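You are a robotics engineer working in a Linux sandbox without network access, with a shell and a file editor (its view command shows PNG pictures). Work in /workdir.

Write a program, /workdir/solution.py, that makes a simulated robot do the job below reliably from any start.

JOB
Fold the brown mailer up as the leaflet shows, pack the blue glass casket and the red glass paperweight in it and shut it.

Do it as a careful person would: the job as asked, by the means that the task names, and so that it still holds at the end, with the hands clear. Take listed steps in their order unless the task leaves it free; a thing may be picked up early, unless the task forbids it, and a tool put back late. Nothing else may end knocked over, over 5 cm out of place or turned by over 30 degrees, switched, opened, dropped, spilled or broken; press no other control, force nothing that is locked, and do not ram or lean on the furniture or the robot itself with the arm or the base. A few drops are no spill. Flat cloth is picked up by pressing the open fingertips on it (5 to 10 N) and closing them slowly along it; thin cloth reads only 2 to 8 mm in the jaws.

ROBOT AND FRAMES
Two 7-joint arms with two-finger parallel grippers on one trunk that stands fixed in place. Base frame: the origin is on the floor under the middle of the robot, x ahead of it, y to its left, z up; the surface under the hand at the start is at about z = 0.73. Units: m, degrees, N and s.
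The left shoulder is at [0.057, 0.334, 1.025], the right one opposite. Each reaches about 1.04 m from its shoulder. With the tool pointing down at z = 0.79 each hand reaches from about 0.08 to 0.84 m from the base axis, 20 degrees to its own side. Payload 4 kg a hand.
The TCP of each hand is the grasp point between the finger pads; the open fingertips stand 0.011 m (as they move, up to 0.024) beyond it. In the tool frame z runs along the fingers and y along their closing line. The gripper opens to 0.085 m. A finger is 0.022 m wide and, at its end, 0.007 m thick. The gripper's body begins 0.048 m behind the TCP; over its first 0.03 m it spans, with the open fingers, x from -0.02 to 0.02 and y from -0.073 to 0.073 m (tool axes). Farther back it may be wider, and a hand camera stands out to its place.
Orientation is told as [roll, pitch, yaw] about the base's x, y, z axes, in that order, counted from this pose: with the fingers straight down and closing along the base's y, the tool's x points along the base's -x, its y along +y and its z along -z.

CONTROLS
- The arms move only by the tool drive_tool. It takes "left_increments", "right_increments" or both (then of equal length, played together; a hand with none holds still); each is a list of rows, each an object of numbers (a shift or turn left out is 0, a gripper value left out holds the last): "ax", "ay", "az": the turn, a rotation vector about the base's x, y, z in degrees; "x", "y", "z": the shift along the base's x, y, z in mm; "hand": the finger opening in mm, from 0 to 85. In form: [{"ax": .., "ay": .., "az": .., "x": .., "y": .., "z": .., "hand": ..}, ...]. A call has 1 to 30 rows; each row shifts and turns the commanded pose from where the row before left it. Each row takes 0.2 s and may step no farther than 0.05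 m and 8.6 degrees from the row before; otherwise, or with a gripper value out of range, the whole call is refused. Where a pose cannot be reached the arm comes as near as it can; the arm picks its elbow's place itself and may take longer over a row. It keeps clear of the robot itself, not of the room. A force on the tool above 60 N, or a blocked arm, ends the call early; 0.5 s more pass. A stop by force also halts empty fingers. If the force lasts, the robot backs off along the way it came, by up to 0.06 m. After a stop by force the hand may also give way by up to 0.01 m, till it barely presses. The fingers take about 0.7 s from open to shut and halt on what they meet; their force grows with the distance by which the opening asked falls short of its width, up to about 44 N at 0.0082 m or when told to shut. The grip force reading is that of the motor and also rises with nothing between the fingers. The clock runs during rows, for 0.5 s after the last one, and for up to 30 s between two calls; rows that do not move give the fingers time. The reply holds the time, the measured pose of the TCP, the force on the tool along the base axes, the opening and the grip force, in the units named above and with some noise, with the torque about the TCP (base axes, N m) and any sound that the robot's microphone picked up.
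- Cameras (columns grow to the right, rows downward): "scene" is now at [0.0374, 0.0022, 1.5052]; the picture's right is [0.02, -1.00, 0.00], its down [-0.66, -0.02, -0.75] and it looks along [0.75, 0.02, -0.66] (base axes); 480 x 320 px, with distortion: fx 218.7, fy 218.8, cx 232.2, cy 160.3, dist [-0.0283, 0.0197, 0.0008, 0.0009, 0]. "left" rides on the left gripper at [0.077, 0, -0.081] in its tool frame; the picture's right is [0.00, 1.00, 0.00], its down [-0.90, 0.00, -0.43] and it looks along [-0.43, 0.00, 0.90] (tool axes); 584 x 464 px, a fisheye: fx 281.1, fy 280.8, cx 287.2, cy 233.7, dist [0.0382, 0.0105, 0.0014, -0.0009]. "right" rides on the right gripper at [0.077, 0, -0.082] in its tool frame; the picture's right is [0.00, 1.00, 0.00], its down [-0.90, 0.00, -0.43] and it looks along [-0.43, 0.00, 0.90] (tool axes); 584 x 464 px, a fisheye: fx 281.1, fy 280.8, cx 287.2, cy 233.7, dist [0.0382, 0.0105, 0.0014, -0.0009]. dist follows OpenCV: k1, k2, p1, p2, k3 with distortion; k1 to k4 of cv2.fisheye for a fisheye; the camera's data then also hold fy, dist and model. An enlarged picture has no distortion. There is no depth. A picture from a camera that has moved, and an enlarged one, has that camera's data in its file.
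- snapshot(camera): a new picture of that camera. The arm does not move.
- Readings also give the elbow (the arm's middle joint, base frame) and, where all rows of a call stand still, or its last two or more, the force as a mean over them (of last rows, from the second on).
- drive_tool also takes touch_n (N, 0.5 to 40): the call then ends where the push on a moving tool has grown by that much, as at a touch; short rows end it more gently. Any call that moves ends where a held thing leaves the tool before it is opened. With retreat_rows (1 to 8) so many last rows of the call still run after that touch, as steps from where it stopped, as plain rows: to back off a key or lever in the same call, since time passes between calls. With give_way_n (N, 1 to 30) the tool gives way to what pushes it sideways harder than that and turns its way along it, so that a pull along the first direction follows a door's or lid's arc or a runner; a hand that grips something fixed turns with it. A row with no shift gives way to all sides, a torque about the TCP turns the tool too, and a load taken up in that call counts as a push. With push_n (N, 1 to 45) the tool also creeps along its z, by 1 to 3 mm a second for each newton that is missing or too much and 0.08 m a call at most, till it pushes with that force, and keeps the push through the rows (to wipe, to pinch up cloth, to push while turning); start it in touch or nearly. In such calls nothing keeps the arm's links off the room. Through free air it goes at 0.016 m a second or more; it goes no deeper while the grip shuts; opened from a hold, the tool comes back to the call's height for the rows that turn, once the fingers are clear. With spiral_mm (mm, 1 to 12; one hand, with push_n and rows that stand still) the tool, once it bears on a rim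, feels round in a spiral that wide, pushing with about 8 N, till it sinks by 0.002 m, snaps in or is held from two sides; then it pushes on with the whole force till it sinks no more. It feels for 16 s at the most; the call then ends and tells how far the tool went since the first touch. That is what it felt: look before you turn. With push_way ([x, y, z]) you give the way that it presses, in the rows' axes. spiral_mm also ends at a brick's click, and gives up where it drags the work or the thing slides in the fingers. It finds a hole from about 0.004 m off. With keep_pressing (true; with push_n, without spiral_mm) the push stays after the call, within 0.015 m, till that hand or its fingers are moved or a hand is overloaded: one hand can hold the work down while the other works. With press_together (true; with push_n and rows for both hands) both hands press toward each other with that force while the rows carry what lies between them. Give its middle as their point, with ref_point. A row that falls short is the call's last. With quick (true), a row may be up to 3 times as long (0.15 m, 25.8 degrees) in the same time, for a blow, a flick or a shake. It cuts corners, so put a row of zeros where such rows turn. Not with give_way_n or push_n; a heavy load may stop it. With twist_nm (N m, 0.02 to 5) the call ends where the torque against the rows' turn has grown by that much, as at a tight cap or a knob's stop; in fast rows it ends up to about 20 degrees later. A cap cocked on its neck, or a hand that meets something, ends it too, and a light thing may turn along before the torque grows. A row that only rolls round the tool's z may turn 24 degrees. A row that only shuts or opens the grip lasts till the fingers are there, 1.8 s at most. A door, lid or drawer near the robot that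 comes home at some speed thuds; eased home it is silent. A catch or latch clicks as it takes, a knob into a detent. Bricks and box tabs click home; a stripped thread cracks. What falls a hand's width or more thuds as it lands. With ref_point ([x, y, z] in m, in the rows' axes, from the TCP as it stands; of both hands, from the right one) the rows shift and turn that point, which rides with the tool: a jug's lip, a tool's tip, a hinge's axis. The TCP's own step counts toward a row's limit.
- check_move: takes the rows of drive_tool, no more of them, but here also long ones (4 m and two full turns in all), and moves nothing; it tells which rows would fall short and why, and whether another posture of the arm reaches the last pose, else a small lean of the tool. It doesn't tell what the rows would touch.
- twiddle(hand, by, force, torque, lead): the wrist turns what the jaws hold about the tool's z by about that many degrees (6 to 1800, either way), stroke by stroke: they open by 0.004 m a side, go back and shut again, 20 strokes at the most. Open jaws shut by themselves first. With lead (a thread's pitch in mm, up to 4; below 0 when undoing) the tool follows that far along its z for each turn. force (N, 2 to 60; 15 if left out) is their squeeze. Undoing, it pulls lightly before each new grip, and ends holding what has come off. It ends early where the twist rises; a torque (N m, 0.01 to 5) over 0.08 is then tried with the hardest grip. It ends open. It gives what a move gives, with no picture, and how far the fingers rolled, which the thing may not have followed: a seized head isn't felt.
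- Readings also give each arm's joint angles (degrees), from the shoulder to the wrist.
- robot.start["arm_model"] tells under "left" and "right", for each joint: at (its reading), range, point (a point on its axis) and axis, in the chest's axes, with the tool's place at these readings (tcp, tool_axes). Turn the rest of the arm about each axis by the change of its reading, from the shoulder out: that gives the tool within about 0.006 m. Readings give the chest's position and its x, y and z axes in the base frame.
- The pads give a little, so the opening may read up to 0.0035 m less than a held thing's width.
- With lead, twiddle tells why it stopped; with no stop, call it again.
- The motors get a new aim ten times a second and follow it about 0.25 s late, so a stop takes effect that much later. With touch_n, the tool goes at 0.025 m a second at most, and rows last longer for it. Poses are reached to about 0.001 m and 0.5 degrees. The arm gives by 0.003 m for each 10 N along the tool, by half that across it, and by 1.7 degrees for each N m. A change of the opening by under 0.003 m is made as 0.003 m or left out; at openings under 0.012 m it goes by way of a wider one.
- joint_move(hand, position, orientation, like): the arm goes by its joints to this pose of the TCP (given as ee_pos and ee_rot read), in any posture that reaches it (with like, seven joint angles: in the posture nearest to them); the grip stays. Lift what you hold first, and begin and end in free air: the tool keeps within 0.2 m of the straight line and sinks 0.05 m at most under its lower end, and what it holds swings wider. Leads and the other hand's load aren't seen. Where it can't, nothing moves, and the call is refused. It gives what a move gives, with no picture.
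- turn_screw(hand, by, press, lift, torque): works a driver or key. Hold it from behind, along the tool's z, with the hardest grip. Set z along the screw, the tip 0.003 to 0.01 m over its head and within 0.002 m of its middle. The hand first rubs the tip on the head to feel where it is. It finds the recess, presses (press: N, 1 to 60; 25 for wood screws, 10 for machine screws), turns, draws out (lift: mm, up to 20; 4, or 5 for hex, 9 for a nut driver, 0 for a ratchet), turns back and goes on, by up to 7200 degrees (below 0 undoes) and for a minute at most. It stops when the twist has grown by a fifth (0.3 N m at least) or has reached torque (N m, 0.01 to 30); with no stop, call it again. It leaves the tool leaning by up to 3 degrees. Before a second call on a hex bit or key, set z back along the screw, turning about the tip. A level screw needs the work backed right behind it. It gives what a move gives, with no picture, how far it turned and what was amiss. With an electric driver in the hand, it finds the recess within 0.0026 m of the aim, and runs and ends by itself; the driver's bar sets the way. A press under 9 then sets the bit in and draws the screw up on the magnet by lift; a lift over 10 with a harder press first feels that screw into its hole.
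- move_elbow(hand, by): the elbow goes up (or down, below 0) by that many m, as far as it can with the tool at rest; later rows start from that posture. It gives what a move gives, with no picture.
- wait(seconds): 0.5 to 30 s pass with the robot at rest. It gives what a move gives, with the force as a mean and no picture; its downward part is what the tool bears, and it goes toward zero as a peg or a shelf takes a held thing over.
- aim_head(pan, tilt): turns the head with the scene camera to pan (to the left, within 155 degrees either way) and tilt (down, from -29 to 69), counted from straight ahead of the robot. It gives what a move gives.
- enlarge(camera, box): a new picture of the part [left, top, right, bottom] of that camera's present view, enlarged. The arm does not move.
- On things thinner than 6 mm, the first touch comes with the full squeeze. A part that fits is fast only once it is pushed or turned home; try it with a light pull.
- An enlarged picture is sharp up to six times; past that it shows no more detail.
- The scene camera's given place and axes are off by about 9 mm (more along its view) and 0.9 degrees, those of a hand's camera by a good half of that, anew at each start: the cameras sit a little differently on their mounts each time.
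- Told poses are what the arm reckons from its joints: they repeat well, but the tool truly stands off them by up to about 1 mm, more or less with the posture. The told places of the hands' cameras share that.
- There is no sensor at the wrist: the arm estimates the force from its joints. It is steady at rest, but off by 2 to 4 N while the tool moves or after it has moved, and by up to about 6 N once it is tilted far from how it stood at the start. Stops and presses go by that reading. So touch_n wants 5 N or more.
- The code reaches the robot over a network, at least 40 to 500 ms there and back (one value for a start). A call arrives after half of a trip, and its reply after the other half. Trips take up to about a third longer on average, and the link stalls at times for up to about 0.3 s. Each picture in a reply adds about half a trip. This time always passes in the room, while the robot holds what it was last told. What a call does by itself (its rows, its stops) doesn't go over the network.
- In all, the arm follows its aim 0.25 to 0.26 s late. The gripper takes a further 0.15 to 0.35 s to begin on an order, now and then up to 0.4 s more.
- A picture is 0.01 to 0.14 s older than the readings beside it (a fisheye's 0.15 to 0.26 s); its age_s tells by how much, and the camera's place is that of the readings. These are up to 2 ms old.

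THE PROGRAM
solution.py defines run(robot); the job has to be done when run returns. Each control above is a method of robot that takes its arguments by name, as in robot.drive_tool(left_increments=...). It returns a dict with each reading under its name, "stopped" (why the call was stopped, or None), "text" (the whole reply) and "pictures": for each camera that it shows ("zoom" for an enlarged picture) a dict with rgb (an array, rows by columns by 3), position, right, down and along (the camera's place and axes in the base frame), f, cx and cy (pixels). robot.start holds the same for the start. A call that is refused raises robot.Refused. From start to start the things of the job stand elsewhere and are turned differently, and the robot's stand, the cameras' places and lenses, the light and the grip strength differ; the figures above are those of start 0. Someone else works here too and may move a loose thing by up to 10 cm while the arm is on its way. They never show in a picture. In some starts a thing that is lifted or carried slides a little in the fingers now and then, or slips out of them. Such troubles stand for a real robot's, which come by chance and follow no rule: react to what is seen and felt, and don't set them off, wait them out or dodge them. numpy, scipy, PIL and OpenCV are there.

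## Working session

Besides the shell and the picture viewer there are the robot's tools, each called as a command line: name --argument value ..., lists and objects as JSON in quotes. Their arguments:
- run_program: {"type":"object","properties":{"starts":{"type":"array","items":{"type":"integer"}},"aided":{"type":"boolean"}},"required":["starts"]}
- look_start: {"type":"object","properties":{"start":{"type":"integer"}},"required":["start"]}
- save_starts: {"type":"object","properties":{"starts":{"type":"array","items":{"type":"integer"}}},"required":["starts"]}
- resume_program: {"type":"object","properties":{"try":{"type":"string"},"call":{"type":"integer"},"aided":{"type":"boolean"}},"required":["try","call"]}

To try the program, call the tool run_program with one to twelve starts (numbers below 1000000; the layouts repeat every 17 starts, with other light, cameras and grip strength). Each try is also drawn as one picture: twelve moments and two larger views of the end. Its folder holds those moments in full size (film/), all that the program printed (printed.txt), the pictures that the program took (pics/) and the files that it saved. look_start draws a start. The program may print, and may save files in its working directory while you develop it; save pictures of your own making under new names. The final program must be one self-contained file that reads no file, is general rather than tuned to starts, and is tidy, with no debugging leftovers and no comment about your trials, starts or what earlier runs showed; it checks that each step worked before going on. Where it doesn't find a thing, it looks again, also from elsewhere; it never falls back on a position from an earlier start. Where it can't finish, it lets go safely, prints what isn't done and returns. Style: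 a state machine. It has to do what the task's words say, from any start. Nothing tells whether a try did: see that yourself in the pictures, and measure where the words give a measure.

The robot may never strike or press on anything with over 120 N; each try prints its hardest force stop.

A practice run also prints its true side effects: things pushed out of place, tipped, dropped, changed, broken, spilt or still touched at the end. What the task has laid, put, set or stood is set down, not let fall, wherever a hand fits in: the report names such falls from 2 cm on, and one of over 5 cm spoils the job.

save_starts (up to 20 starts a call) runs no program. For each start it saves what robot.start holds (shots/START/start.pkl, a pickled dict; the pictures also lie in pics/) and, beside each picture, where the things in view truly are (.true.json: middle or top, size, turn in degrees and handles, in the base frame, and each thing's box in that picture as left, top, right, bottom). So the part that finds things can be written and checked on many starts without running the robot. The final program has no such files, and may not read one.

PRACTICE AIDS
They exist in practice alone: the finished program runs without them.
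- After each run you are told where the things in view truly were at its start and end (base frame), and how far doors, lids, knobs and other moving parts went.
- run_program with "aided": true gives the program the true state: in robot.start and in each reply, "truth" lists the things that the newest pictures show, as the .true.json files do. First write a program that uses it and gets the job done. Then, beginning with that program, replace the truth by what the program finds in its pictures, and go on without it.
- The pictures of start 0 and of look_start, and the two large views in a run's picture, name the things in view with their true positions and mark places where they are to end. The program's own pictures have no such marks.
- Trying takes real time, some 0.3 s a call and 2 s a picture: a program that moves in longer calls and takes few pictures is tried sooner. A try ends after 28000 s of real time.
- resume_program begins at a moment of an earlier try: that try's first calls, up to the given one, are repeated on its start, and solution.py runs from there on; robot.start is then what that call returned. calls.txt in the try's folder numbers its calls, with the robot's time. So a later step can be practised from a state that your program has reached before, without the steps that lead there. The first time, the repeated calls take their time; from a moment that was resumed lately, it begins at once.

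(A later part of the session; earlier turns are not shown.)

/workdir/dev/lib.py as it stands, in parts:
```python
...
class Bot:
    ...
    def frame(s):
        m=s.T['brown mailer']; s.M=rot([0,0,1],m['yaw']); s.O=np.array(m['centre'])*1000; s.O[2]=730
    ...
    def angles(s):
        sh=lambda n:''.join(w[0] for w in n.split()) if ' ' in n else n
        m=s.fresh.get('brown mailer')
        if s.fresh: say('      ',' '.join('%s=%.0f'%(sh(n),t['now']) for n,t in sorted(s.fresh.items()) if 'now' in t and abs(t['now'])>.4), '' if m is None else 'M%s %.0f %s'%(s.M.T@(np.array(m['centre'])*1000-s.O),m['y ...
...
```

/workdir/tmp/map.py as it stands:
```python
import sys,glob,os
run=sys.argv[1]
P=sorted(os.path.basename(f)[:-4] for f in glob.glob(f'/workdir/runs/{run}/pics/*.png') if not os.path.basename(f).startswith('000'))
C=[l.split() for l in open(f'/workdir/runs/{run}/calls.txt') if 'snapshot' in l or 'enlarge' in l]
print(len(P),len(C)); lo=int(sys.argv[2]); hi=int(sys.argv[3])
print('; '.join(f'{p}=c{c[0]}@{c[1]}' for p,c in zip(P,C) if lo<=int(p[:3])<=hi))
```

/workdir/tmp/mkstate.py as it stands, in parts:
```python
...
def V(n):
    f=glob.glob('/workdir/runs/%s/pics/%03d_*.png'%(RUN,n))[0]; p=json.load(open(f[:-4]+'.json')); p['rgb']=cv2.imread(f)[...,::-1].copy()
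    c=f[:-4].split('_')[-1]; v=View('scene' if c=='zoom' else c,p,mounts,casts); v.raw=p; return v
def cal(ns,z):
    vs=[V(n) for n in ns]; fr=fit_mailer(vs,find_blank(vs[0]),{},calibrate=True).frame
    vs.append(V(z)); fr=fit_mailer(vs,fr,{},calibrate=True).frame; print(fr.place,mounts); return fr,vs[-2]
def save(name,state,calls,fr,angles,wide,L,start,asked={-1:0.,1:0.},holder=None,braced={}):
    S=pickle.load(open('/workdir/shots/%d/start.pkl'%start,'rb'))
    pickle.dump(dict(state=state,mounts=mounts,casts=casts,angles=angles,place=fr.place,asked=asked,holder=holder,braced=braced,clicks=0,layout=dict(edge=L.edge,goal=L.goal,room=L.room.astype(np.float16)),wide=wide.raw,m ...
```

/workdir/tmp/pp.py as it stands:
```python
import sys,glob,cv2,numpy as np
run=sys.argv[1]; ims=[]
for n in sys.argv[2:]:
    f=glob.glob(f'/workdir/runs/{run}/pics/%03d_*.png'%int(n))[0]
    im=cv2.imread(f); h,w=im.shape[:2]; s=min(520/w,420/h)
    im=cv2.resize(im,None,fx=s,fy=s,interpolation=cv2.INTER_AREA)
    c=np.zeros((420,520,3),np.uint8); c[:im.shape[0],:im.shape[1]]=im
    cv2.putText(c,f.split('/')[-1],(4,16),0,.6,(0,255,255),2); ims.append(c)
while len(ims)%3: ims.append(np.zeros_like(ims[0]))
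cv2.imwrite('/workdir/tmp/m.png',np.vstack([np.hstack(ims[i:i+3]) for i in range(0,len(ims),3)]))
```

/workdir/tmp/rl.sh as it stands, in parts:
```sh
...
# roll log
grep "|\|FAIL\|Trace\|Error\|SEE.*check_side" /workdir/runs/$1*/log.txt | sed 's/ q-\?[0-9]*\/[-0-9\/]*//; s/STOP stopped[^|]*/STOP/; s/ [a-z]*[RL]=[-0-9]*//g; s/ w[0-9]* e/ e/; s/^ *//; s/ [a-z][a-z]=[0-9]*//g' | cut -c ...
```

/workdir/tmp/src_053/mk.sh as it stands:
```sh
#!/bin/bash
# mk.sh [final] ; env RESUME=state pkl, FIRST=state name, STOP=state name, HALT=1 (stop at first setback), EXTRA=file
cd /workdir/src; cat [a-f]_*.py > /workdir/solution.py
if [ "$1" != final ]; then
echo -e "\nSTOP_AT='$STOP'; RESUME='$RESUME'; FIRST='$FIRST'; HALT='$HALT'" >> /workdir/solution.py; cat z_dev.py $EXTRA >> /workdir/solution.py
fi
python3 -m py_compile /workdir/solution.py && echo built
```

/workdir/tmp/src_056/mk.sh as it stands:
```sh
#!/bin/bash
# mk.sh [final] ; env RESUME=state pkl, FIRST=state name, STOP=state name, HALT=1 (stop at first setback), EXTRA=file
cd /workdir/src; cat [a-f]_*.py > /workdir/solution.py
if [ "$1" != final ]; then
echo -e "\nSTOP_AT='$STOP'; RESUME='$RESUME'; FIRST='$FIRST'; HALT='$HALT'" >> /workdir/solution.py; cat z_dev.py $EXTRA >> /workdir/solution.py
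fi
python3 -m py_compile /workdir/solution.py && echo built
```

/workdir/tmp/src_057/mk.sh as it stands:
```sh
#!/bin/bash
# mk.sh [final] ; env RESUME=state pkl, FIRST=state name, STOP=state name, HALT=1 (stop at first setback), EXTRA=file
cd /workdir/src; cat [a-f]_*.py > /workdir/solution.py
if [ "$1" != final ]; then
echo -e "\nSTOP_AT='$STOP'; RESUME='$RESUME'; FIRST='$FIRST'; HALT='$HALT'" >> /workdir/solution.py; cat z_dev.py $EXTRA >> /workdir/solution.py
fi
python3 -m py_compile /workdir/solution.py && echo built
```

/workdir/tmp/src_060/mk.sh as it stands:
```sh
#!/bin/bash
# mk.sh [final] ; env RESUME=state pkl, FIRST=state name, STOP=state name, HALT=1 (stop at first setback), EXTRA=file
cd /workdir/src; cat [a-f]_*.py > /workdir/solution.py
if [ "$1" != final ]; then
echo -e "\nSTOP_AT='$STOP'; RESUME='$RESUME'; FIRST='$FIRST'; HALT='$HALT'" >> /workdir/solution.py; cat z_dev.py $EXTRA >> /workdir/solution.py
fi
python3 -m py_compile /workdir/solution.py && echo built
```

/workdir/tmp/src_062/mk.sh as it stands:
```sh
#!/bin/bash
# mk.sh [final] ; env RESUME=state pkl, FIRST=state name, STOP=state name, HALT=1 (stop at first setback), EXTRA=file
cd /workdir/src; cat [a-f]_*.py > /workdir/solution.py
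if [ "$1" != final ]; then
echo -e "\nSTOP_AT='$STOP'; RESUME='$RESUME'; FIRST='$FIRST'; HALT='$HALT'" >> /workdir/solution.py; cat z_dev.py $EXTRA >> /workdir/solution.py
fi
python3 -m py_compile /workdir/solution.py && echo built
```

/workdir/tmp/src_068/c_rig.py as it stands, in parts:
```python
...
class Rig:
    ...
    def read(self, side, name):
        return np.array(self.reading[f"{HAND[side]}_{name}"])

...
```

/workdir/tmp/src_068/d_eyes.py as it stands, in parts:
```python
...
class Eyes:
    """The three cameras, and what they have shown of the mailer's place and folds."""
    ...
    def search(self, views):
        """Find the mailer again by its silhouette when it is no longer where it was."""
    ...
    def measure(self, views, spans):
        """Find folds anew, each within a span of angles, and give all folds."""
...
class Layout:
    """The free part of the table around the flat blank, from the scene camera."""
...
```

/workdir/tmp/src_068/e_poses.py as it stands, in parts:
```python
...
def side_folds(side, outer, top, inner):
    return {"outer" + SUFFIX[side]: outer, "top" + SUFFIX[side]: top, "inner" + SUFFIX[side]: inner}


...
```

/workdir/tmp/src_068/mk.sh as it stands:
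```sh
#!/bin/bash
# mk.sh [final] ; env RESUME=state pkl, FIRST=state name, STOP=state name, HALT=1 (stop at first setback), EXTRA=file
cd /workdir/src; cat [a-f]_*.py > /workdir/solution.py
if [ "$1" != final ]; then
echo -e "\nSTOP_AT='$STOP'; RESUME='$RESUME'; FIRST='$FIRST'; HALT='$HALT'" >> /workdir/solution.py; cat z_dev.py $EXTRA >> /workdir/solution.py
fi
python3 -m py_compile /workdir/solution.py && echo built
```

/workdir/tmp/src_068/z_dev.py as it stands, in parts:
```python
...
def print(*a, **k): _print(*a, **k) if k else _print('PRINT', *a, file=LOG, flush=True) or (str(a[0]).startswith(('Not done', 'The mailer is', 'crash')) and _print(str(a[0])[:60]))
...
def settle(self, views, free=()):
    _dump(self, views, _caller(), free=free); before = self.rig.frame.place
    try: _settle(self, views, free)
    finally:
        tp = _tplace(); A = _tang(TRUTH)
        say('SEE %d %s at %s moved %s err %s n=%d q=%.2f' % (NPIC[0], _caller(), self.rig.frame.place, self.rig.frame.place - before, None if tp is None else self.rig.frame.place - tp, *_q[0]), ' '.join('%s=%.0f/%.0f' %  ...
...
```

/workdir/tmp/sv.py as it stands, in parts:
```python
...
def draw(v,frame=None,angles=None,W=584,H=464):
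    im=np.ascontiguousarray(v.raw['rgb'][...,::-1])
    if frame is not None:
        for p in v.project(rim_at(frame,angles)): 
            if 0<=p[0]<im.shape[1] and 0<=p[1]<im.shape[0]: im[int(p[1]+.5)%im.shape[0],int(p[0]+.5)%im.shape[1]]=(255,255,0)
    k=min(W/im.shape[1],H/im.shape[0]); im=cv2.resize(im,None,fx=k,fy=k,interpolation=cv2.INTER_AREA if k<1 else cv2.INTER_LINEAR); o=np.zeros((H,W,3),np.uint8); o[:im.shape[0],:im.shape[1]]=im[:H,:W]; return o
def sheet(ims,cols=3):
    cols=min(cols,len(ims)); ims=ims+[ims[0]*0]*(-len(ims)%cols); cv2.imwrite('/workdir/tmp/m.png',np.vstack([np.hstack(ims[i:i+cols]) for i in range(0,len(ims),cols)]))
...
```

```bash
cd /workdir; cat > tmp/st115.py <<'E'
exec(open('/workdir/tmp/mkstate.py').read()); RUN='068_start115'
V(6); f0,w0=cal([10,15,20,25,29,34,37],38); L=Layout(w0,f0); print(L.goal,L.edge)
fr,w=cal([59,64,69,74,78,83,85],86)
class R: pass
rig=R(); rig.frame=fr; E=Eyes(rig); E.mounts=mounts; E.casts=casts; E.overview=lambda: w
E.angles={'front':87,'back':87,'wingL':2,**{e+' ear'+x:85 for e in('front','back') for x in 'LR'}}
print(E.measure([V(368),V(370)],{'front':(64,96),'back':(64,96)}),rig.frame.place)
save('s115_324.pkl','lift the right side',324,rig.frame,dict(E.angles),w,L,115)
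ims=[draw(V(n),rig.frame,E.angles) for n in (368,370)]
for ns,a in (([374,375],{}),([381,382],{}),([392,393],side_folds(1,49,11,23)),([398,399],{}),([405,406],side_folds(1,52,53,24)),([411,412],{})):
    E.angles.update(a); vs=[V(n) for n in ns]
    if a: E.measure(vs,{'outerR':(0,92),'topR':(-20,120)})
    else: E.settle(vs)
    print(ns,rig.frame.place,{k:round(v) for k,v in E.angles.items() if k in('back','outerR','topR')})
    if ns[0]==405: save('s115_358.pkl','roll the right side in',358,rig.frame,dict(E.angles),w,L,115,holder=-1,braced={-1:np.zeros(3)})
ims+=[draw(v,rig.frame,E.angles) for v in vs]; sheet(ims,2)
E
python3 tmp/st115.py
```

```text
[621.2 245.8 -56.6] {'scene': array([ 4.7,  1.1, -2.1,  0.2, -0.5, -0.6]), 'left': array([ 1.6, -4.1, -6.9, -0.3, -0.2, -0.2]), 'right': array([ 4. , -2.5,  2.3,  0.6,  0.4, -0.8])}
[530 210 -87] 475.0
[539.4 210.  -85. ] {'scene': array([ 2.5,  1.2, -2.5,  0.2, -0.4, -0.5]), 'left': array([ 1.8, -3. , -6.8, -0.1, -0.3, -0.1]), 'right': array([ 4.6, -2.9,  2.2,  0.5,  0.4, -0.7])}
{'front': np.float64(91.50898474795048), 'back': np.float64(86.59373177267084), 'wingL': 2, 'front earL': 85, 'front earR': 85, 'back earL': 85, 'back earR': 85} [546.6 213.7 -86.3]
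[374, 375] [546.7 213.8 -86.2] {'back': 87}
[381, 382] [547.1 213.7 -86.1] {'back': 86}
[392, 393] [547.2 213.8 -86.2] {'back': 83, 'outerR': 49, 'topR': 7}
[398, 399] [547.4 213.5 -86.1] {'back': 83, 'outerR': 49, 'topR': 7}
[405, 406] [548.1 213.2 -85.7] {'back': 81, 'outerR': 53, 'topR': 60}
[411, 412] [547.8 213.2 -86. ] {'back': 81, 'outerR': 53, 'topR': 60}
```

View /workdir/tmp/m.png

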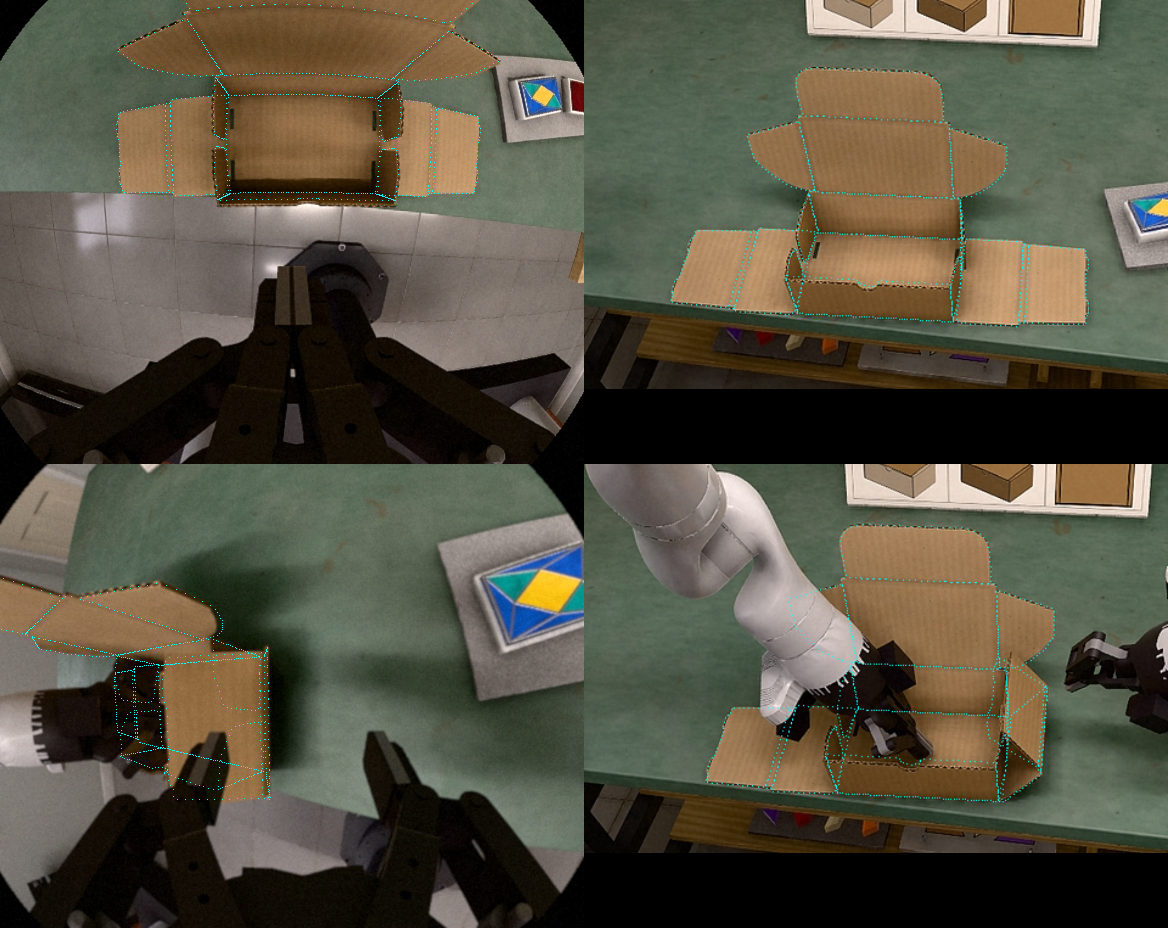

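```bash
cd /workdir; cat > tmp/walls.py <<'E'
import sys,glob,re,pickle
for r in sys.argv[1:]:
  for d in sorted(glob.glob('/workdir/runs/%s*'%r),key=lambda d:int(d.split('start')[1])):
    try: L=open(d+'/log.txt').read().split('\n')
    except: continue
    A={}; out=[]
    for l in L:
        if l.startswith('STATE'):
            if re.search('square the walls|the right side|lift the left|roll the left|left ears',l): out.append('%s f%s b%s'%(l.split()[1][:3],A.get('fr'),A.get('ba')))
        elif l.startswith('SEE'):
            if 'check_walls' in l: out.append('['+' '.join(re.findall(r'(?:fr|ba)=\S+',l))+']')
        else:
            A.update(re.findall(r' (fr|ba)=(-?\d+)',l))
            if l.startswith('FAIL') and 'roll' in l: out.append('FAIL')
    print(d.split('/')[-1],' | '.join(out))
E
python3 tmp/walls.py 059 060 063
```

```text
059_start1 fol f87 b84 | squ f80 b78 | [ba=87/86 fr=88/87] | lif f87 b86 | cre f86 b84 | rol f83 b84 | lif f87 b87 | rol f87 b87
059_start9 fol f87 b84 | squ f80 b76 | [ba=87/86 fr=88/88] | lif f88 b86 | cre f88 b84 | rol f85 b82 | lif f88 b87 | rol f88 b87
059_start10 fol f87 b86 | squ f81 b81 | [ba=89/88 fr=87/87] | lif f88 b89 | cre f87 b86 | rol f84 b84 | lif f87 b88 | rol f88 b88
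059_start13 fol f87 b86 | squ f80 b77 | [ba=87/86 fr=88/88] | lif f88 b86 | cre f88 b78 | cre f85 b75 | cre f85 b75 | cre f71 b64
059_start14 fol f87 b85 | squ f82 b78 | [ba=88/87 fr=88/88] | lif f88 b87 | cre f88 b85 | rol f86 b84 | lif f87 b88 | rol f87 b88
059_start16 fol f87 b86 | squ f82 b77 | [ba=87/86 fr=88/88] | lif f88 b87 | cre f86 b85 | cre f85 b83 | cre f85 b82 | cre f69 b63
059_start18 
059_start25 fol f88 b85 | squ f82 b78 | [ba=88/87 fr=89/88] | lif f90 b87 | cre f86 b87 | rol f84 b85 | lif f88 b88 | rol f88 b88
059_start28 fol f87 b85 | squ f81 b79 | [ba=88/87 fr=87/87] | lif f87 b87 | cre f86 b84 | rol f83 b82 | lif f88 b88 | rol f88 b88
059_start30 fol f87 b86 | squ f81 b78 | [ba=88/87 fr=87/87] | lif f88 b87 | cre f86 b85 | rol f84 b85 | lif f87 b87 | rol f87 b87
060_start34 fol f86 b84 | squ f80 b80 | [ba=88/87 fr=87/87] | lif f87 b87 | cre f87 b84 | rol f85 b84 | lif f88 b88 | rol f88 b88
060_start35 fol f86 b83 | squ f80 b77 | [ba=87/86 fr=85/87] | lif f87 b86 | cre f87 b84 | rol f85 b84 | lif f88 b87 | rol f88 b87
060_start36 fol f87 b84 | squ f80 b78 | [ba=88/86 fr=87/87] | lif f87 b87 | cre f87 b84 | rol f86 b84 | lif f87 b86 | rol f87 b88
060_start37 fol f87 b84 | squ f81 b77 | [ba=88/86 fr=87/87] | lif f87 b87 | cre f87 b85 | rol f85 b85 | lif f88 b88 | rol f88 b88
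060_start38 fol f88 b86 | squ f81 b78 | [ba=88/87 fr=89/89] | lif f89 b88 | cre f89 b84 | rol f85 b84 | lif f88 b88 | rol f88 b88
060_start39 fol f87 b84 | squ f82 b79 | [ba=88/86 fr=87/88] | lif f88 b86 | cre f86 b84 | rol f86 b84 | lif f88 b87 | rol f88 b87
060_start40 fol f88 b86 | squ f82 b79 | [ba=87/86 fr=88/88] | lif f88 b86 | cre f88 b86 | rol f86 b84 | lif f88 b87 | rol f88 b87
060_start41 fol f87 b85 | squ f81 b79 | [ba=88/87 fr=87/87] | lif f87 b87 | cre f87 b87 | rol f87 b85 | lif f88 b88 | rol f88 b88
060_start46 fol f87 b86 | squ f80 b78 | [ba=88/87 fr=86/87] | lif f87 b87 | cre f87 b85 | rol f85 b85 | lif f88 b88 | rol f88 b88
060_start47 fol f87 b84 | squ f81 b73 | [ba=87/86 fr=88/87] | lif f87 b86 | cre f87 b86 | rol f85 b84 | lif f87 b88 | rol f87 b88
060_start49 fol f87 b87 | squ f79 b79 | [ba=89/87 fr=88/88] | lif f89 b88 | cre f86 b85 | rol f85 b85 | lif f87 b87 | rol f87 b87
060_start50 fol f87 b85 | squ f78 b78 | [ba=88/86 fr=87/87] | lif f87 b86 | cre f87 b84 | rol f85 b84 | lif f87 b87 | rol f87 b87
063_start59 fol f87 b85 | squ f80 b79 | [ba=88/87 fr=88/87] | lif f88 b87 | cre f88 b84 | rol f85 b83 | lif f87 b88 | rol f87 b88
063_start61 fol f87 b87 | squ f80 b80 | [ba=89/87 fr=87/88] | lif f88 b87 | cre f88 b87 | rol f88 b85 | FAIL | lif f88 b88 | rol f88 b88
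063_start63 fol f87 b85 | squ f80 b79 | [ba=89/87 fr=87/88] | lif f88 b88 | cre f86 b85 | rol f86 b85 | lif f88 b87 | rol f88 b87
063_start65 fol f87 b85 | fol f80 b80 | fol f76 b75 | fol f74 b72
063_start110 fol f87 b86 | squ f82 b78 | [ba=88/86 fr=88/87] | lif f88 b86 | cre f88 b85 | rol f85 b85 | lif f88 b87 | rol f88 b87
```

```bash
cd /workdir; awk '/STATE square the walls/,/STATE lift the left/' runs/063_start61/log.txt | cut -c1-170 | head -130
```

```text
STATE square the walls call 261 try 1
  hold:1115 560 l[-11 -12 136] F[0 0 2] w0 e1 q10/-40/49/-72 
SEE 28 hold:1115 at [459.1 209.6 -87.1] moved [ 0.5 -0.3 -0. ] err [-0.9  0.6 -0.1] n=347 q=0.96 
  hold:1116 564 l[0 -5 11] F[2 0 2] w0 e1 q1/-56/31/-54 
  hold:1119 566 l[0 -5 6] F[-2 -4 26] w0 e5 q0/-57/30/-53 
  hold:1119 568 l[0 -5 6] F[1 0 26] w0 e0 q0/-57/30/-52 
  square_walls:1423 572 r[159 -84 65] F[1 -1 -2] w0 e1 q-65/-16/-22/18 
  square_walls:1423 577 ELBOW r[159 -85 65] F[1 -2 -1] w0 e0 q-6/61/-54/-77 
SEE 29 square_walls:1423 at [458.8 209.4 -87. ] moved [-0.3 -0.2  0.1] err [-1.2  0.4 -0. ] n=299 q=0.97 
  square_walls:1424 580 r[69 -85 34] F[1 -2 -1] w0 e1 q-10/46/-51/-76 
  square_walls:1425 583 r[66 -68 43] F[1 -6 0] w0 e3 q-11/50/-47/-80 fr=90
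  square_walls:1426 585 
  square_walls:1427 588 r[160 -84 65] F[1 -2 -3] w0 e1 q-7/61/-53/-77 fr=88
  square_walls:1429 595 r[229 -54 147] F[1 -2 0] w0 e17 q-2/161/-41/-1 
  square_walls:1429 598 r[240 -49 161] F[2 -1 0] w0 e1 q5/165/-50/70 
  square_walls:1430 607 JM r[605 -111 245] F[1 1 -1] w0 e376 q9/-1/64/14 
  square_walls:1423 611 r[188 110 120] F[1 -1 -2] w0 e1 q-17/-42/68/20 
SEE 30 square_walls:1423 at [458.6 210.1 -87.1] moved [-0.2  0.7 -0. ] err [-1.4  1.1 -0.1] n=346 q=0.99 
  square_walls:1424 615 r[97 110 91] F[0 -2 -1] w0 e1 q-17/-45/61/18 
  square_walls:1425 618 r[96 64 105] F[1 3 -1] w0 e3 q-20/-48/54/22 ba=89 li=4 wR=12
  square_walls:1426 621 
  square_walls:1427 624 r[188 110 120] F[0 -2 -1] w0 e1 q-17/-43/67/21 ba=87 li=1 wR=1
  square_walls:1429 628 r[239 -50 161] F[1 -1 0] w0 e1 q24/-25/52/-100 
  square_walls:1430 635 JM r[605 -110 245] F[1 -1 0] w0 e376 q11/-1/64/14 
  unhold:1124 637 l[0 -3 29] F[1 -1 1] w0 e11 q3/-53/33/-57 
  unhold:1125 639 l[-41 -5 119] F[0 0 1] w0 e1 q10/-40/49/-68 
  unhold:1126 641 l[-241 -51 161] F[0 -1 1] w0 e2 q20/-18/56/-49 
  check_walls:1434 642 l[-240 -51 215] F[2 0 1] w0 e1 q21/-15/65/-53 
  check_walls:1434 647 l[-21 -70 214] F[2 0 0] w0 e2 q-8/6/48/-29 
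  check_walls:1434 652 l[-299 -69 216] F[2 0 2] w0 e1 q18/-9/49/38 
SEE 31 check_walls:1434 at [458.5 210.2 -87.2] moved [-0.1  0.1 -0.1] err [-1.5  1.2 -0.2] n=537 q=0.95 ba=89/87 fr=87/88
STATE lift the right side call 299 try 1
  hold:1115 658 l[-11 -13 134] F[1 -2 1] w0 e2 q13/-41/49/-71 
SEE 32 hold:1115 at [459.  209.7 -87.2] moved [ 0.5 -0.4  0. ] err [-1.   0.7 -0.2] n=329 q=0.96 
  hold:1116 663 l[1 -4 11] F[1 0 0] w0 e1 q4/-58/32/-52 
  hold:1119 665 l[1 -3 6] F[0 -5 25] w0 e5 q3/-59/32/-50 
  hold:1119 667 l[1 -3 6] F[-3 0 24] w0 e0 q2/-60/31/-49 
  pry:1161 672 r[250 1 133] F[-1 1 0] w0 e1 q10/1/65/-125 
SEE 33 pry:1161 at [458.9 209.  -86.9] moved [-0.1 -0.7  0.3] err [-1.1  0.   0.1] n=317 q=0.99 
  pry:1162 676 r[250 0 2] F[3 -2 6] w0 e2 q10/0/48/-126 
  pry:1163 679 r[229 1 41] F[12 0 4] w0 e8 q10/1/56/-128 iR=22 tR=14
  pry:1165 682 r[248 -1 0] F[1 -1 -1] w0 e1 q3/-4/38/-118 iR=6 tR=-0
  pry:1166 685 r[218 0 37] F[5 0 1] w0 e2 q4/-4/45/-121 iR=37 tR=14
  lift_side:1450 691 r[40 2 94] F[2 -2 2] w0 e1 q-3/-12/32/-122 beR=90 feR=90 iR=49 oR=90 tR=21
  lift_side:1451 694 
  lift_side:1453 698 r[197 0 130] F[0 -1 -2] w0 e1 q0/-11/43/-113 beR=85 feR=86 iR=26 oR=49 tR=9
SEE 34 check_side_up:1457 at [459.1 209.  -86.9] moved [ 0.2 -0.1 -0. ] err [-0.9  1.   0.1] n=236 q=0.99 oR=49/49 tR=12/9
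STATE crease the right side call 320 try 1
  hold:1119 702 l[1 -3 6] F[-3 1 26] w0 e0 q2/-60/30/-49 
  crease_top:1463 704 r[162 -1 74] F[1 -2 -1] w0 e1 q-60/-26/5/-53 
  crease_top:1463 709 ELBOW r[161 -2 74] F[0 -2 0] w0 e1 q-2/-95/56/-5 
SEE 35 crease_top:1463 at [458.8 208.7 -87. ] moved [-0.3 -0.2 -0.1] err [-1.2  0.7 -0. ] n=229 q=0.99 
  crease_top:1464 714 r[89 1 76] F[4 0 -1] w0 e1 q-4/-101/45/-12 ba=85 beR=90 feR=90 oR=90
  crease_top:1467 720 r[83 3 70] F[4 -8 25] w0 e18 q44/-28/64/-121 beR=100 feR=110 iR=12 tR=88
  crease_top:1469 724 
  crease_top:1472 727 r[121 0 147] F[1 -1 -1] w0 e1 q45/-25/66/-117 beR=85 feR=86 iR=24 oR=52 tR=51
SEE 36 check_crease:1477 at [459.4 208.3 -86.6] moved [ 0.7 -0.4  0.4] err [-0.6  0.3  0.4] n=203 q=0.98 oR=52/52 tR=55/51
STATE roll the right side in call 333 try 1
  hold:1119 731 l[1 -4 6] F[-5 -1 27] w0 e1 q2/-60/31/-50 
  roll_in:1487 735 r[185 2 113] F[1 0 -2] w64 e1 q-28/-18/-7/-14 | 51.7 51.1 23.9 tab u88.0 z116.3 g0 w64.4
  roll_in:1487 737 ELBOW r[185 2 113] F[2 -1 -2] w64 e0 q-23/5/-6/-39 
SEE 37 roll_in:1487 at [458.9 208.8 -87. ] moved [-0.5  0.5 -0.4] err [-1.1  0.8 -0. ] n=262 q=0.99 
  roll_in:1488 743 r[65 1 63] F[2 0 1] w65 e1 q-8/-7/-8/-41 beR=89 feR=89 iR=30 oR=88 tR=60 | 87.9 60.5 29.5 tab u16.6 z75.5 g1 w64.8
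  roll_in:1492 746 r[69 1 50] F[1 0 -1] w50 e8 q7/-11/4/-42 iR=36 tR=79 | 88.8 78.7 35.7 tab u20.2 z44.0 g0 w49.6 STOP stopped in row 6 (right hand): the held thing left 
  roll_in:1492 747 r[72 2 41] F[4 1 1] w41 e2 q14/-11/10/-44 iR=42 oR=90 tR=90 | 90.3 89.5 42.4 tab u30.5 z23.5 g1 w40.8
  roll_in:1492 749 r[79 2 34] F[5 0 3] w23 e2 q23/-8/23/-47 iR=67 tR=93 | 90.4 92.7 67.0 tab u57.8 z4.7 g4 w23.2
  roll_in:1492 752 r[85 3 41] F[3 -1 -4] w14 e3 q27/-6/30/-49 iR=101 tR=72 | 89.9 72.0 100.8 tab u73.3 z3.6 g2 w13.6 STOP stopped in row 6 (right hand): the held thing le
  roll_in:1492 753 r[85 3 41] F[5 -1 -4] w13 e2 q27/-6/30/-49 | 90.3 71.2 101.6 tab u73.4 z3.6 g2 w13.2
  drop_tabs:1515 755 r[87 2 44] F[3 0 -5] w10 e2 q27/-6/31/-49 iR=110 tR=69 | 90.3 68.7 109.6 tab u80.0 z3.4 g14 w10.0
  drop_tabs:1515 756 r[87 2 45] F[2 1 -10] w9 e5 q27/-6/32/-49 | 90.3 69.1 110.9 tab u82.0 z3.4 g12 w9.2
  drop_tabs:1519 759 r[87 2 43] F[10 -6 15] w10 e12 q28/-6/31/-50 iR=101 tR=80 | 90.4 79.7 100.6 tab u82.1 z2.2 g13 w9.6 heard: click, click
  drop_tabs:1523 761 r[85 2 35] F[1 0 0] w14 e1 q28/-6/30/-50 ba=88 | 89.7 79.9 99.4 tab u80.9 z2.2 g0 w14.0
  roll_in:1501 763 r[86 -24 98] F[1 0 -2] w26 e0 q30/-4/37/-51 | 89.7 79.9 99.4 tab u80.9 z2.2 g0 w26.0
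  seat_tabs:1530 765 r[83 3 101] F[0 -1 0] w0 e1 q31/-3/46/-51 | 89.7 79.9 99.4 tab u80.9 z2.2 g24 w0.0
  seat_tabs:1532 767 r[83 5 85] F[1 -2 0] w0 e1 q31/-3/44/-52 | 89.7 79.9 99.4 tab u80.9 z2.2 g23 w0.0
  seat_tabs:1534 770 r[80 5 73] F[2 -1 5] w0 e16 q31/-3/42/-53 iR=86 tR=93 | 90.2 93.3 86.4 tab u81.3 z0.6 g23 w0.0 STOP stopped in row 11 (right hand): the force on the 
  seat_tabs:1535 771 r[80 6 74] F[1 1 0] w0 e28 q31/-3/42/-53 | 89.6 92.9 86.5 tab u80.9 z0.7 g24 w0.0 STOP stopped in row 2 (left hand): the force on the tool passed its
FAIL roll the right side in roll_in Setback('stopped in row 2 (left hand): the force on the tool passed its limit at 60 N (the readings are from after the stop); the comm
PRINT roll the right side in: stopped in row 2 (left hand): the force on the tool passed its limit at 60 N (the readings are from after the stop); the commanded pose is n
  withdraw:1205 772 r[73 -26 148] F[2 -1 -3] w0 e1 q33/-1/51/-54 stops so far: 1, the hardest at 60 N
  withdraw:1205 775 r[74 -27 258] F[1 0 1] w0 e2 q33/1/67/-52 stops so far: 1, the hardest at 60 N
  withdraw:1205 780 JM r[604 -111 246] F[1 1 0] w0 e538 q6/0/64/13 stops so far: 1, the hardest at 60 N
  let_go:1187 782 l[-2 1 40] F[2 -1 0] w0 e1 q6/-54/36/-56 stops so far: 1, the hardest at 60 N
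  withdraw:1205 783 l[-35 -1 114] F[1 -2 1] w0 e1 q12/-43/47/-65 stops so far: 1, the hardest at 60 N
  withdraw:1205 785 l[-35 -2 259] F[2 -2 1] w0 e1 q17/-31/68/-84 stops so far: 1, the hardest at 60 N
  withdraw:1205 792 JM l[-334 -41 246] F[2 -1 1] w0 e291 q-21/6/67/25 stops so far: 1, the hardest at 60 N
  check_side_home:1542 795 l[-21 -70 215] F[1 -1 1] w0 e1 q-38/11/48/-34 stops so far: 1, the hardest at 60 N
  check_side_home:1542 796 ELBOW l[-21 -70 215] F[1 -1 1] w0 e1 q-38/11/48/-34 stops so far: 1, the hardest at 60 N
  check_side_home:1542 800 l[-298 -70 215] F[2 0 2] w0 e2 q-18/-3/48/32 stops so far: 1, the hardest at 60 N
SEE 38 check_side_home:1542 at [459.7 206.9 -87.9] moved [ 0.8 -2.  -0.9] err [-2.3  0.9  0.1] n=436 q=0.89 oR=90/90
STATE lift the left side call 367 try 1
```

```bash
cd /workdir; RESUME=/workdir/tmp/s115_358.pkl HALT=1 STOP="lift the left side" src/mk.sh
```

```text
built
```

resume_program --try "068_start115" --call 358 --aided true

```text
start 115: the program ran to its end; ended at 796 s after 48 calls; force stops 0; side effects: none; picture: runs/070_start115/film.png
truly, at the start (base frame, m): brown mailer middle [0.621, 0.246, 0.731], turned -56.0 degrees; blue glass casket middle [0.663, -0.1, 0.752], turned 22.0 degrees; brown mailer inside top [0.625, 0.248, 0.733], turned -56.0 degrees; red glass paperweight middle [0.692, -0.201, 0.75], turned -80.0 degrees; order board middle [0.675, -0.143, 0.735], turned 16.0 degrees; brown mailer left front ear middle [0.486, 0.288, 0.731], turned to -0.0 degrees (shut 90.0, open 0.0); brown mailer left wall top middle [0.532, 0.379, 0.731], turned to 0.0 degrees (shut 90.0, open 0.0); brown mailer left outer wall middle [0.553, 0.348, 0.731], turned to -0.0 degrees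 (shut 90.0, open 0.0); brown mailer left inner wall middle [0.512, 0.409, 0.731], turned to 0.0 degrees (shut 90.0, open 0.0); brown mailer front wall middle [0.547, 0.196, 0.731], turned to 0.0 degrees (shut 90.0, open 0.0); brown mailer left back ear middle [0.634, 0.387, 0.731], turned to 0.0 degrees (shut 90.0, open 0.0); brown mailer back wall middle [0.697, 0.297, 0.731], turned to -0.0 degrees (shut 90.0, open 0.0); brown mailer right front ear middle [0.609, 0.105, 0.731], turned to -0.0 degrees (shut 90.0, open 0.0); brown mailer right outer wall middle [0.69, 0.145, 0.731], turned to -0.0 degrees (shut 90.0, open 0.0); brown mailer left lid wing middle [0.713, 0.431, 0.731], turned to 0.0 degrees (shut 90.0, open 0.0); brown mailer right inner wall middle [0.731, 0.083, 0.731], turned to 0.0 degrees (shut 90.0, open 0.0)
truly, at the end (base frame, m): brown mailer middle [0.547, 0.213, 0.731], turned -86.0 degrees; blue glass casket middle [0.663, -0.1, 0.752], turned 22.0 degrees; brown mailer inside top [0.551, 0.214, 0.733], turned -86.0 degrees; red glass paperweight middle [0.692, -0.201, 0.75], turned -80.0 degrees; brown mailer left lid wing middle [0.608, 0.321, 0.854], turned to 1.4 degrees (shut 90.0, open 0.0); brown mailer left inner wall middle [0.532, 0.41, 0.732], turned to -0.1 degrees (shut 90.0, open 0.0); brown mailer left wall top middle [0.534, 0.373, 0.732], turned to -0.0 degrees (shut 90.0, open 0.0); brown mailer left front ear middle [0.505, 0.298, 0.766], turned to 83.1 degrees (shut 90.0, open 0.0); brown mailer left outer wall middle [0.537, 0.336, 0.732], turned to 0.0 degrees (shut 90.0, open 0.0); brown mailer left back ear middle [0.575, 0.303, 0.767], turned to 84.0 degrees (shut 90.0, open 0.0); brown mailer tuck flap middle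 [0.625, 0.219, 0.938], turned to 0.1 degrees (shut 90.0, open 0.0); brown mailer lid middle [0.616, 0.219, 0.854], turned to 0.8 degrees (shut 90.0, open 0.0); brown mailer front wall middle [0.487, 0.209, 0.765], turned to 84.4 degrees (shut 90.0, open 0.0); brown mailer back wall middle [0.607, 0.218, 0.765], turned to 83.3 degrees (shut 90.0, open 0.0); brown mailer right inner wall middle [0.554, 0.115, 0.803], turned to 70.4 degrees (shut 90.0, open 0.0); brown mailer right front ear middle [0.519, 0.123, 0.766], turned to 83.3 degrees (shut 90.0, open 0.0)
truly, parts that move: brown mailer left front ear turns from 90 (shut) to 0 (open) degrees: -0 at the start, -27.9 to 146.3 on the way, 83.1 at the end; brown mailer left wall top turns from 90 (shut) to 0 (open) degrees: 0 at the start, -0.1 to 0 on the way, -0 at the end; brown mailer left outer wall turns from 90 (shut) to 0 (open) degrees: -0 at the start, -0 to 0.1 on the way, 0 at the end; brown mailer left inner wall turns from 90 (shut) to 0 (open) degrees: 0 at the start, -0.1 to 0 on the way, -0.1 at the end; brown mailer front wall turns from 90 (shut) to 0 (open) degrees: 0 at the start, 0 to 148.7 on the way, 84.4 at the end; brown mailer left back ear turns from 90 (shut) to 0 (open) degrees: 0 at the start, -27.2 to 145.7 on the way, 84 at the end; brown mailer back wall turns from 90 (shut) to 0 (open) degrees: -0 at the start, -0 to 147.8 on the way, 83.3 at the end; brown mailer right front ear turns from 90 (shut) to 0 (open) degrees: -0 at the start, -27.9 to 148.3 on the way, 83.3 at the end
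```

```bash
cd /workdir; cat runs/070_start115/log.txt | sed 's/ q-\?[0-9]*\/[-0-9\/]*//; s/STOP stopped[^|]*/STOP/' | cut -c1-175
```

```text
STATE roll the right side in call 358 try 1
  hold:1132 715 l[0 -4 6] F[-4 0 25] w0 e0 ba=80 beL=84 beR=80 fr=85 feL=83 feR=84 iR=30 oR=52 tR=42
  roll_in:1500 719 r[184 3 113] F[0 0 -1] w64 e1 | 51.7 42.5 29.6 tab u91.8 z118.5 g0 w63.6
SEE 1 roll_in:1500 at [547.7 213.2 -86. ] moved [-0.4  0.  -0.3] err [-0.3 -1.8 -0. ] n=251 q=0.97 fr=92/85 tR=60/42
  roll_in:1501 724 r[65 2 62] F[1 -1 0] w64 e0 beR=88 feR=89 iR=37 oR=85 tR=57 | 85.3 56.9 36.8 tab u20.1 z74.6 g0 w64.0
  roll_in:1505 727 r[70 2 41] F[1 -2 3] w40 e1 beR=91 iR=67 oR=89 tR=69 | 88.8 68.6 66.6 tab u34.3 z24.5 g1 w40.1
  roll_in:1505 729 r[77 2 35] F[-1 -1 3] w25 e1 beR=89 iR=93 tR=65 | 88.9 64.6 93.1 tab u56.4 z9.6 g2 w25.3
  roll_in:1505 729 r[79 1 37] F[-2 -1 0] w20 e7 iR=99 | 89.1 63.3 99.4 tab u62.0 z7.5 g3 w20.3 STOP
  roll_in:1505 731 r[82 1 39] F[-4 -1 -4] w16 e3 iR=108 tR=61 | 89.5 60.6 108.3 tab u69.3 z5.7 g3 w15.6
  drop_tabs:1528 733 r[85 1 42] F[-4 -1 -6] w9 e4 iR=120 | 90.3 59.4 119.8 tab u81.6 z4.4 g10 w9.1
  drop_tabs:1532 735 r[85 2 40] F[1 -5 11] w9 e8 | 90.3 60.3 119.3 tab u82.0 z4.3 g9 w9.1
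  drop_tabs:1532 736 r[85 3 35] F[0 -3 12] w9 e10 | 90.3 60.8 118.8 tab u82.0 z4.2 g10 w9.1
  drop_tabs:1532 738 r[85 5 27] F[1 -1 13] w9 e10 iR=117 tR=62 | 90.3 62.4 117.3 tab u82.0 z4.1 g10 w9.1
  drop_tabs:1536 740 r[85 2 27] F[-2 1 0] w14 e1 iR=115 | 90.1 61.5 115.3 tab u78.6 z4.3 g1 w14.1
  roll_in:1512 740 r[85 2 46] F[-2 0 -1] w14 e0 tR=58 | 89.9 58.2 115.5 tab u75.1 z5.0 g1 w14.1
  drop_tabs:1528 742 r[85 2 45] F[-3 0 -1] w9 e0 iR=119 tR=61 | 90.3 60.9 118.7 tab u82.0 z4.2 g19 w9.1
  drop_tabs:1532 744 r[85 2 45] F[2 -6 18] w9 e14 | 90.3 61.0 118.6 tab u81.9 z4.2 g19 w9.1
  drop_tabs:1532 746 r[85 4 39] F[3 -4 17] w9 e13 iR=115 tR=65 | 90.2 64.9 114.9 tab u82.0 z3.8 g13 w9.1
  drop_tabs:1532 748 r[85 6 31] F[3 -3 16] w10 e14 ba=82 | 90.2 65.6 114.3 tab u82.1 z3.7 g14 w9.7
  drop_tabs:1536 750 r[86 2 27] F[-2 0 -2] w15 e0 iR=112 | 89.9 64.7 111.9 tab u78.2 z4.0 g0 w14.8
  roll_in:1512 751 r[85 2 46] F[-2 -1 -2] w15 e1 tR=59 | 89.7 58.9 112.8 tab u72.7 z5.3 g0 w14.8
  drop_tabs:1528 753 r[85 3 46] F[-1 0 0] w9 e1 iR=118 tR=62 | 90.3 61.6 118.1 tab u82.0 z4.2 g19 w9.1
  drop_tabs:1532 754 r[85 3 46] F[4 -7 19] w9 e14 | 90.3 61.7 118.0 tab u82.0 z4.1 g20 w9.1
  drop_tabs:1532 756 r[85 4 40] F[3 -5 19] w9 e14 iR=114 tR=66 | 90.3 65.5 114.3 tab u82.0 z3.7 g16 w9.1
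  drop_tabs:1532 758 r[85 6 33] F[4 -4 21] w9 e15 | 90.3 66.3 113.6 tab u82.0 z3.7 g16 w9.1
  drop_tabs:1536 760 r[85 2 27] F[-1 -1 -1] w15 e0 iR=112 | 89.9 64.4 111.8 tab u77.7 z4.1 g1 w14.8
  roll_in:1512 760 r[85 2 45] F[-2 -1 -1] w15 e1 tR=59 | 89.8 59.4 113.0 tab u73.5 z5.1 g1 w14.8
  roll_in:1514 763 r[86 -24 98] F[-1 -2 -1] w26 e1 beR=81 feR=84 iR=70 oR=52 tR=42 | 52.1 42.3 70.5 tab u63.4 z79.7 g0 w26.0
  seat_tabs:1543 764 r[84 4 102] F[0 -2 -1] w0 e1 | 52.1 42.3 70.5 tab u63.4 z79.7 g21 w0.0
  seat_tabs:1545 765 r[84 4 83] F[0 0 1] w0 e1 | 52.1 42.3 70.5 tab u63.4 z79.7 g22 w0.0
  seat_tabs:1547 768 r[74 4 75] F[-1 -5 20] w0 e20 beR=97 iR=76 oR=59 tR=40 | 58.6 39.7 76.2 tab u54.6 z72.7 g17 w0.0
  seat_tabs:1548 769 r[82 4 104] F[0 -1 -1] w0 e2 beR=81 iR=70 oR=52 | 52.0 39.8 70.5 tab u64.7 z82.6 g22 w0.0
  seat_tabs:1545 770 r[83 4 83] F[-1 0 0] w0 e1 | 52.0 40.5 70.6 tab u64.3 z81.7 g22 w0.0
  seat_tabs:1547 773 r[73 4 75] F[-2 -6 28] w0 e24 beR=100 feR=92 iR=78 oR=60 tR=38 | 59.6 38.0 78.3 tab u53.5 z71.7 g17 w0.0
  seat_tabs:1548 775 r[83 4 103] F[0 0 -1] w0 e1 beR=82 feR=83 iR=70 oR=52 | 51.8 38.1 70.5 tab u65.8 z84.6 g22 w0.0
  roll_in:1517 776 r[173 13 193] F[-1 0 -1] w0 e0 | 51.8 38.1 70.5 tab u65.8 z84.6 g22 w0.0
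  roll_in:1518 780 JM r[600 -209 245] F[-1 0 1] w0 e482 
  unhold:1137 782 l[1 -8 26] F[-1 1 -4] w0 e15 
  unhold:1138 783 l[-42 -10 117] F[0 1 -1] w0 e1 
  unhold:1139 785 l[-240 -50 160] F[0 1 -1] w0 e0 
  unhold:1139 786 ELBOW l[-240 -50 160] F[0 2 -1] w0 e0 
  check_side_home:1555 787 l[-240 -51 215] F[-1 1 0] w0 e0 
  check_side_home:1555 792 l[-20 -69 214] F[-1 2 1] w0 e1 
  check_side_home:1555 796 l[-299 -70 215] F[0 1 2] w0 e1 
SEE 2 check_side_home:1555 at [546.4 212.  -86.1] moved [-1.3 -1.3 -0. ] err [-0.6 -1.  -0.1] n=392 q=0.88 iR=88/70 oR=52/52 tR=92/38
FAIL roll the right side in check_side_home Setback('the side wall sprang open')
PRINT stopped
```

```bash
cd /workdir; python3 tmp/map.py 068_start116 380 560; echo; python3 tmp/map.py 068_start120 640 900
```

```text
166 166
380_left=c331@737.9; 381_zoom=c332@738.4; 387_right=c338@751.8; 388_zoom=c339@752.3; 398_right=c348@776.5; 399_zoom=c349@776.9; 404_right=c354@787.9; 405_zoom=c355@788.4; 411_right=c361@806.1; 412_zoom=c362@806.6; 418_right=c367@819.2; 419_zoom=c368@819.6; 443_left=c391@868.6; 446_zoom=c394@873.4; 449_right=c397@880.8; 450_zoom=c398@881.2; 457_left=c405@895.4; 458_zoom=c406@895.9; 469_left=c416@922.9; 470_zoom=c417@923.3; 471_scene=c418@924.2; 474_right=c421@931.9; 475_zoom=c422@932.3; 481_left=c428@944.5; 482_zoom=c429@945.0; 491_left=c438@970.1; 492_zoom=c439@970.5; 498_left=c444@979.5; 499_zoom=c445@979.9; 505_left=c451@997.5; 506_zoom=c452@998.0; 511_left=c457@1007.8; 512_zoom=c458@1008.2; 536_left=c481@1060.6; 538_zoom=c483@1064.2; 543_right=c488@1077.8; 544_zoom=c489@1078.2; 545_scene=c490@1078.7; 555_left=c500@1107.1; 557_zoom=c502@1110.7; 558_scene=c503@1111.2

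170 170
640_left=c586@1287.7; 642_zoom=c588@1291.2; 646_right=c592@1302.6; 647_zoom=c593@1303.0; 648_scene=c594@1303.5; 652_left=c598@1313.0; 653_zoom=c599@1313.4; 667_left=c613@1354.7; 669_zoom=c615@1358.3; 673_right=c619@1367.2; 674_zoom=c620@1367.6; 681_left=c626@1378.4; 682_zoom=c627@1378.8; 698_left=c643@1422.1; 700_zoom=c645@1425.8; 710_left=c654@1447.2; 712_zoom=c656@1450.8; 715_right=c659@1456.9; 716_zoom=c660@1457.3; 722_left=c666@1469.9; 723_zoom=c667@1470.3; 734_left=c678@1508.5; 736_zoom=c680@1511.3
```

```bash
cd /workdir; sed -n 403,416p runs/068_start116/calls.txt | tr '\n' ';'; python3 tmp/pp.py 068_start116 443 446 457 458 469 470; cp tmp/m.png tmp/m1.png; python3 tmp/pp.py 068_start120 653 667 669 698 700 710 712 734 736
```

```text
403 893.8 s move_elbow;404 895.1 s wait;405 895.4 s snapshot;406 895.9 s enlarge;407 898.1 s drive_tool;408 899.9 s drive_tool;409 901.6 s drive_tool;410 908.0 s joint_move;411 909.6 s drive_tool;412 911.3 s drive_tool;413 912.9 s drive_tool;414 921.3 s joint_move;415 922.6 s wait;416 922.9 s snapshot;
```

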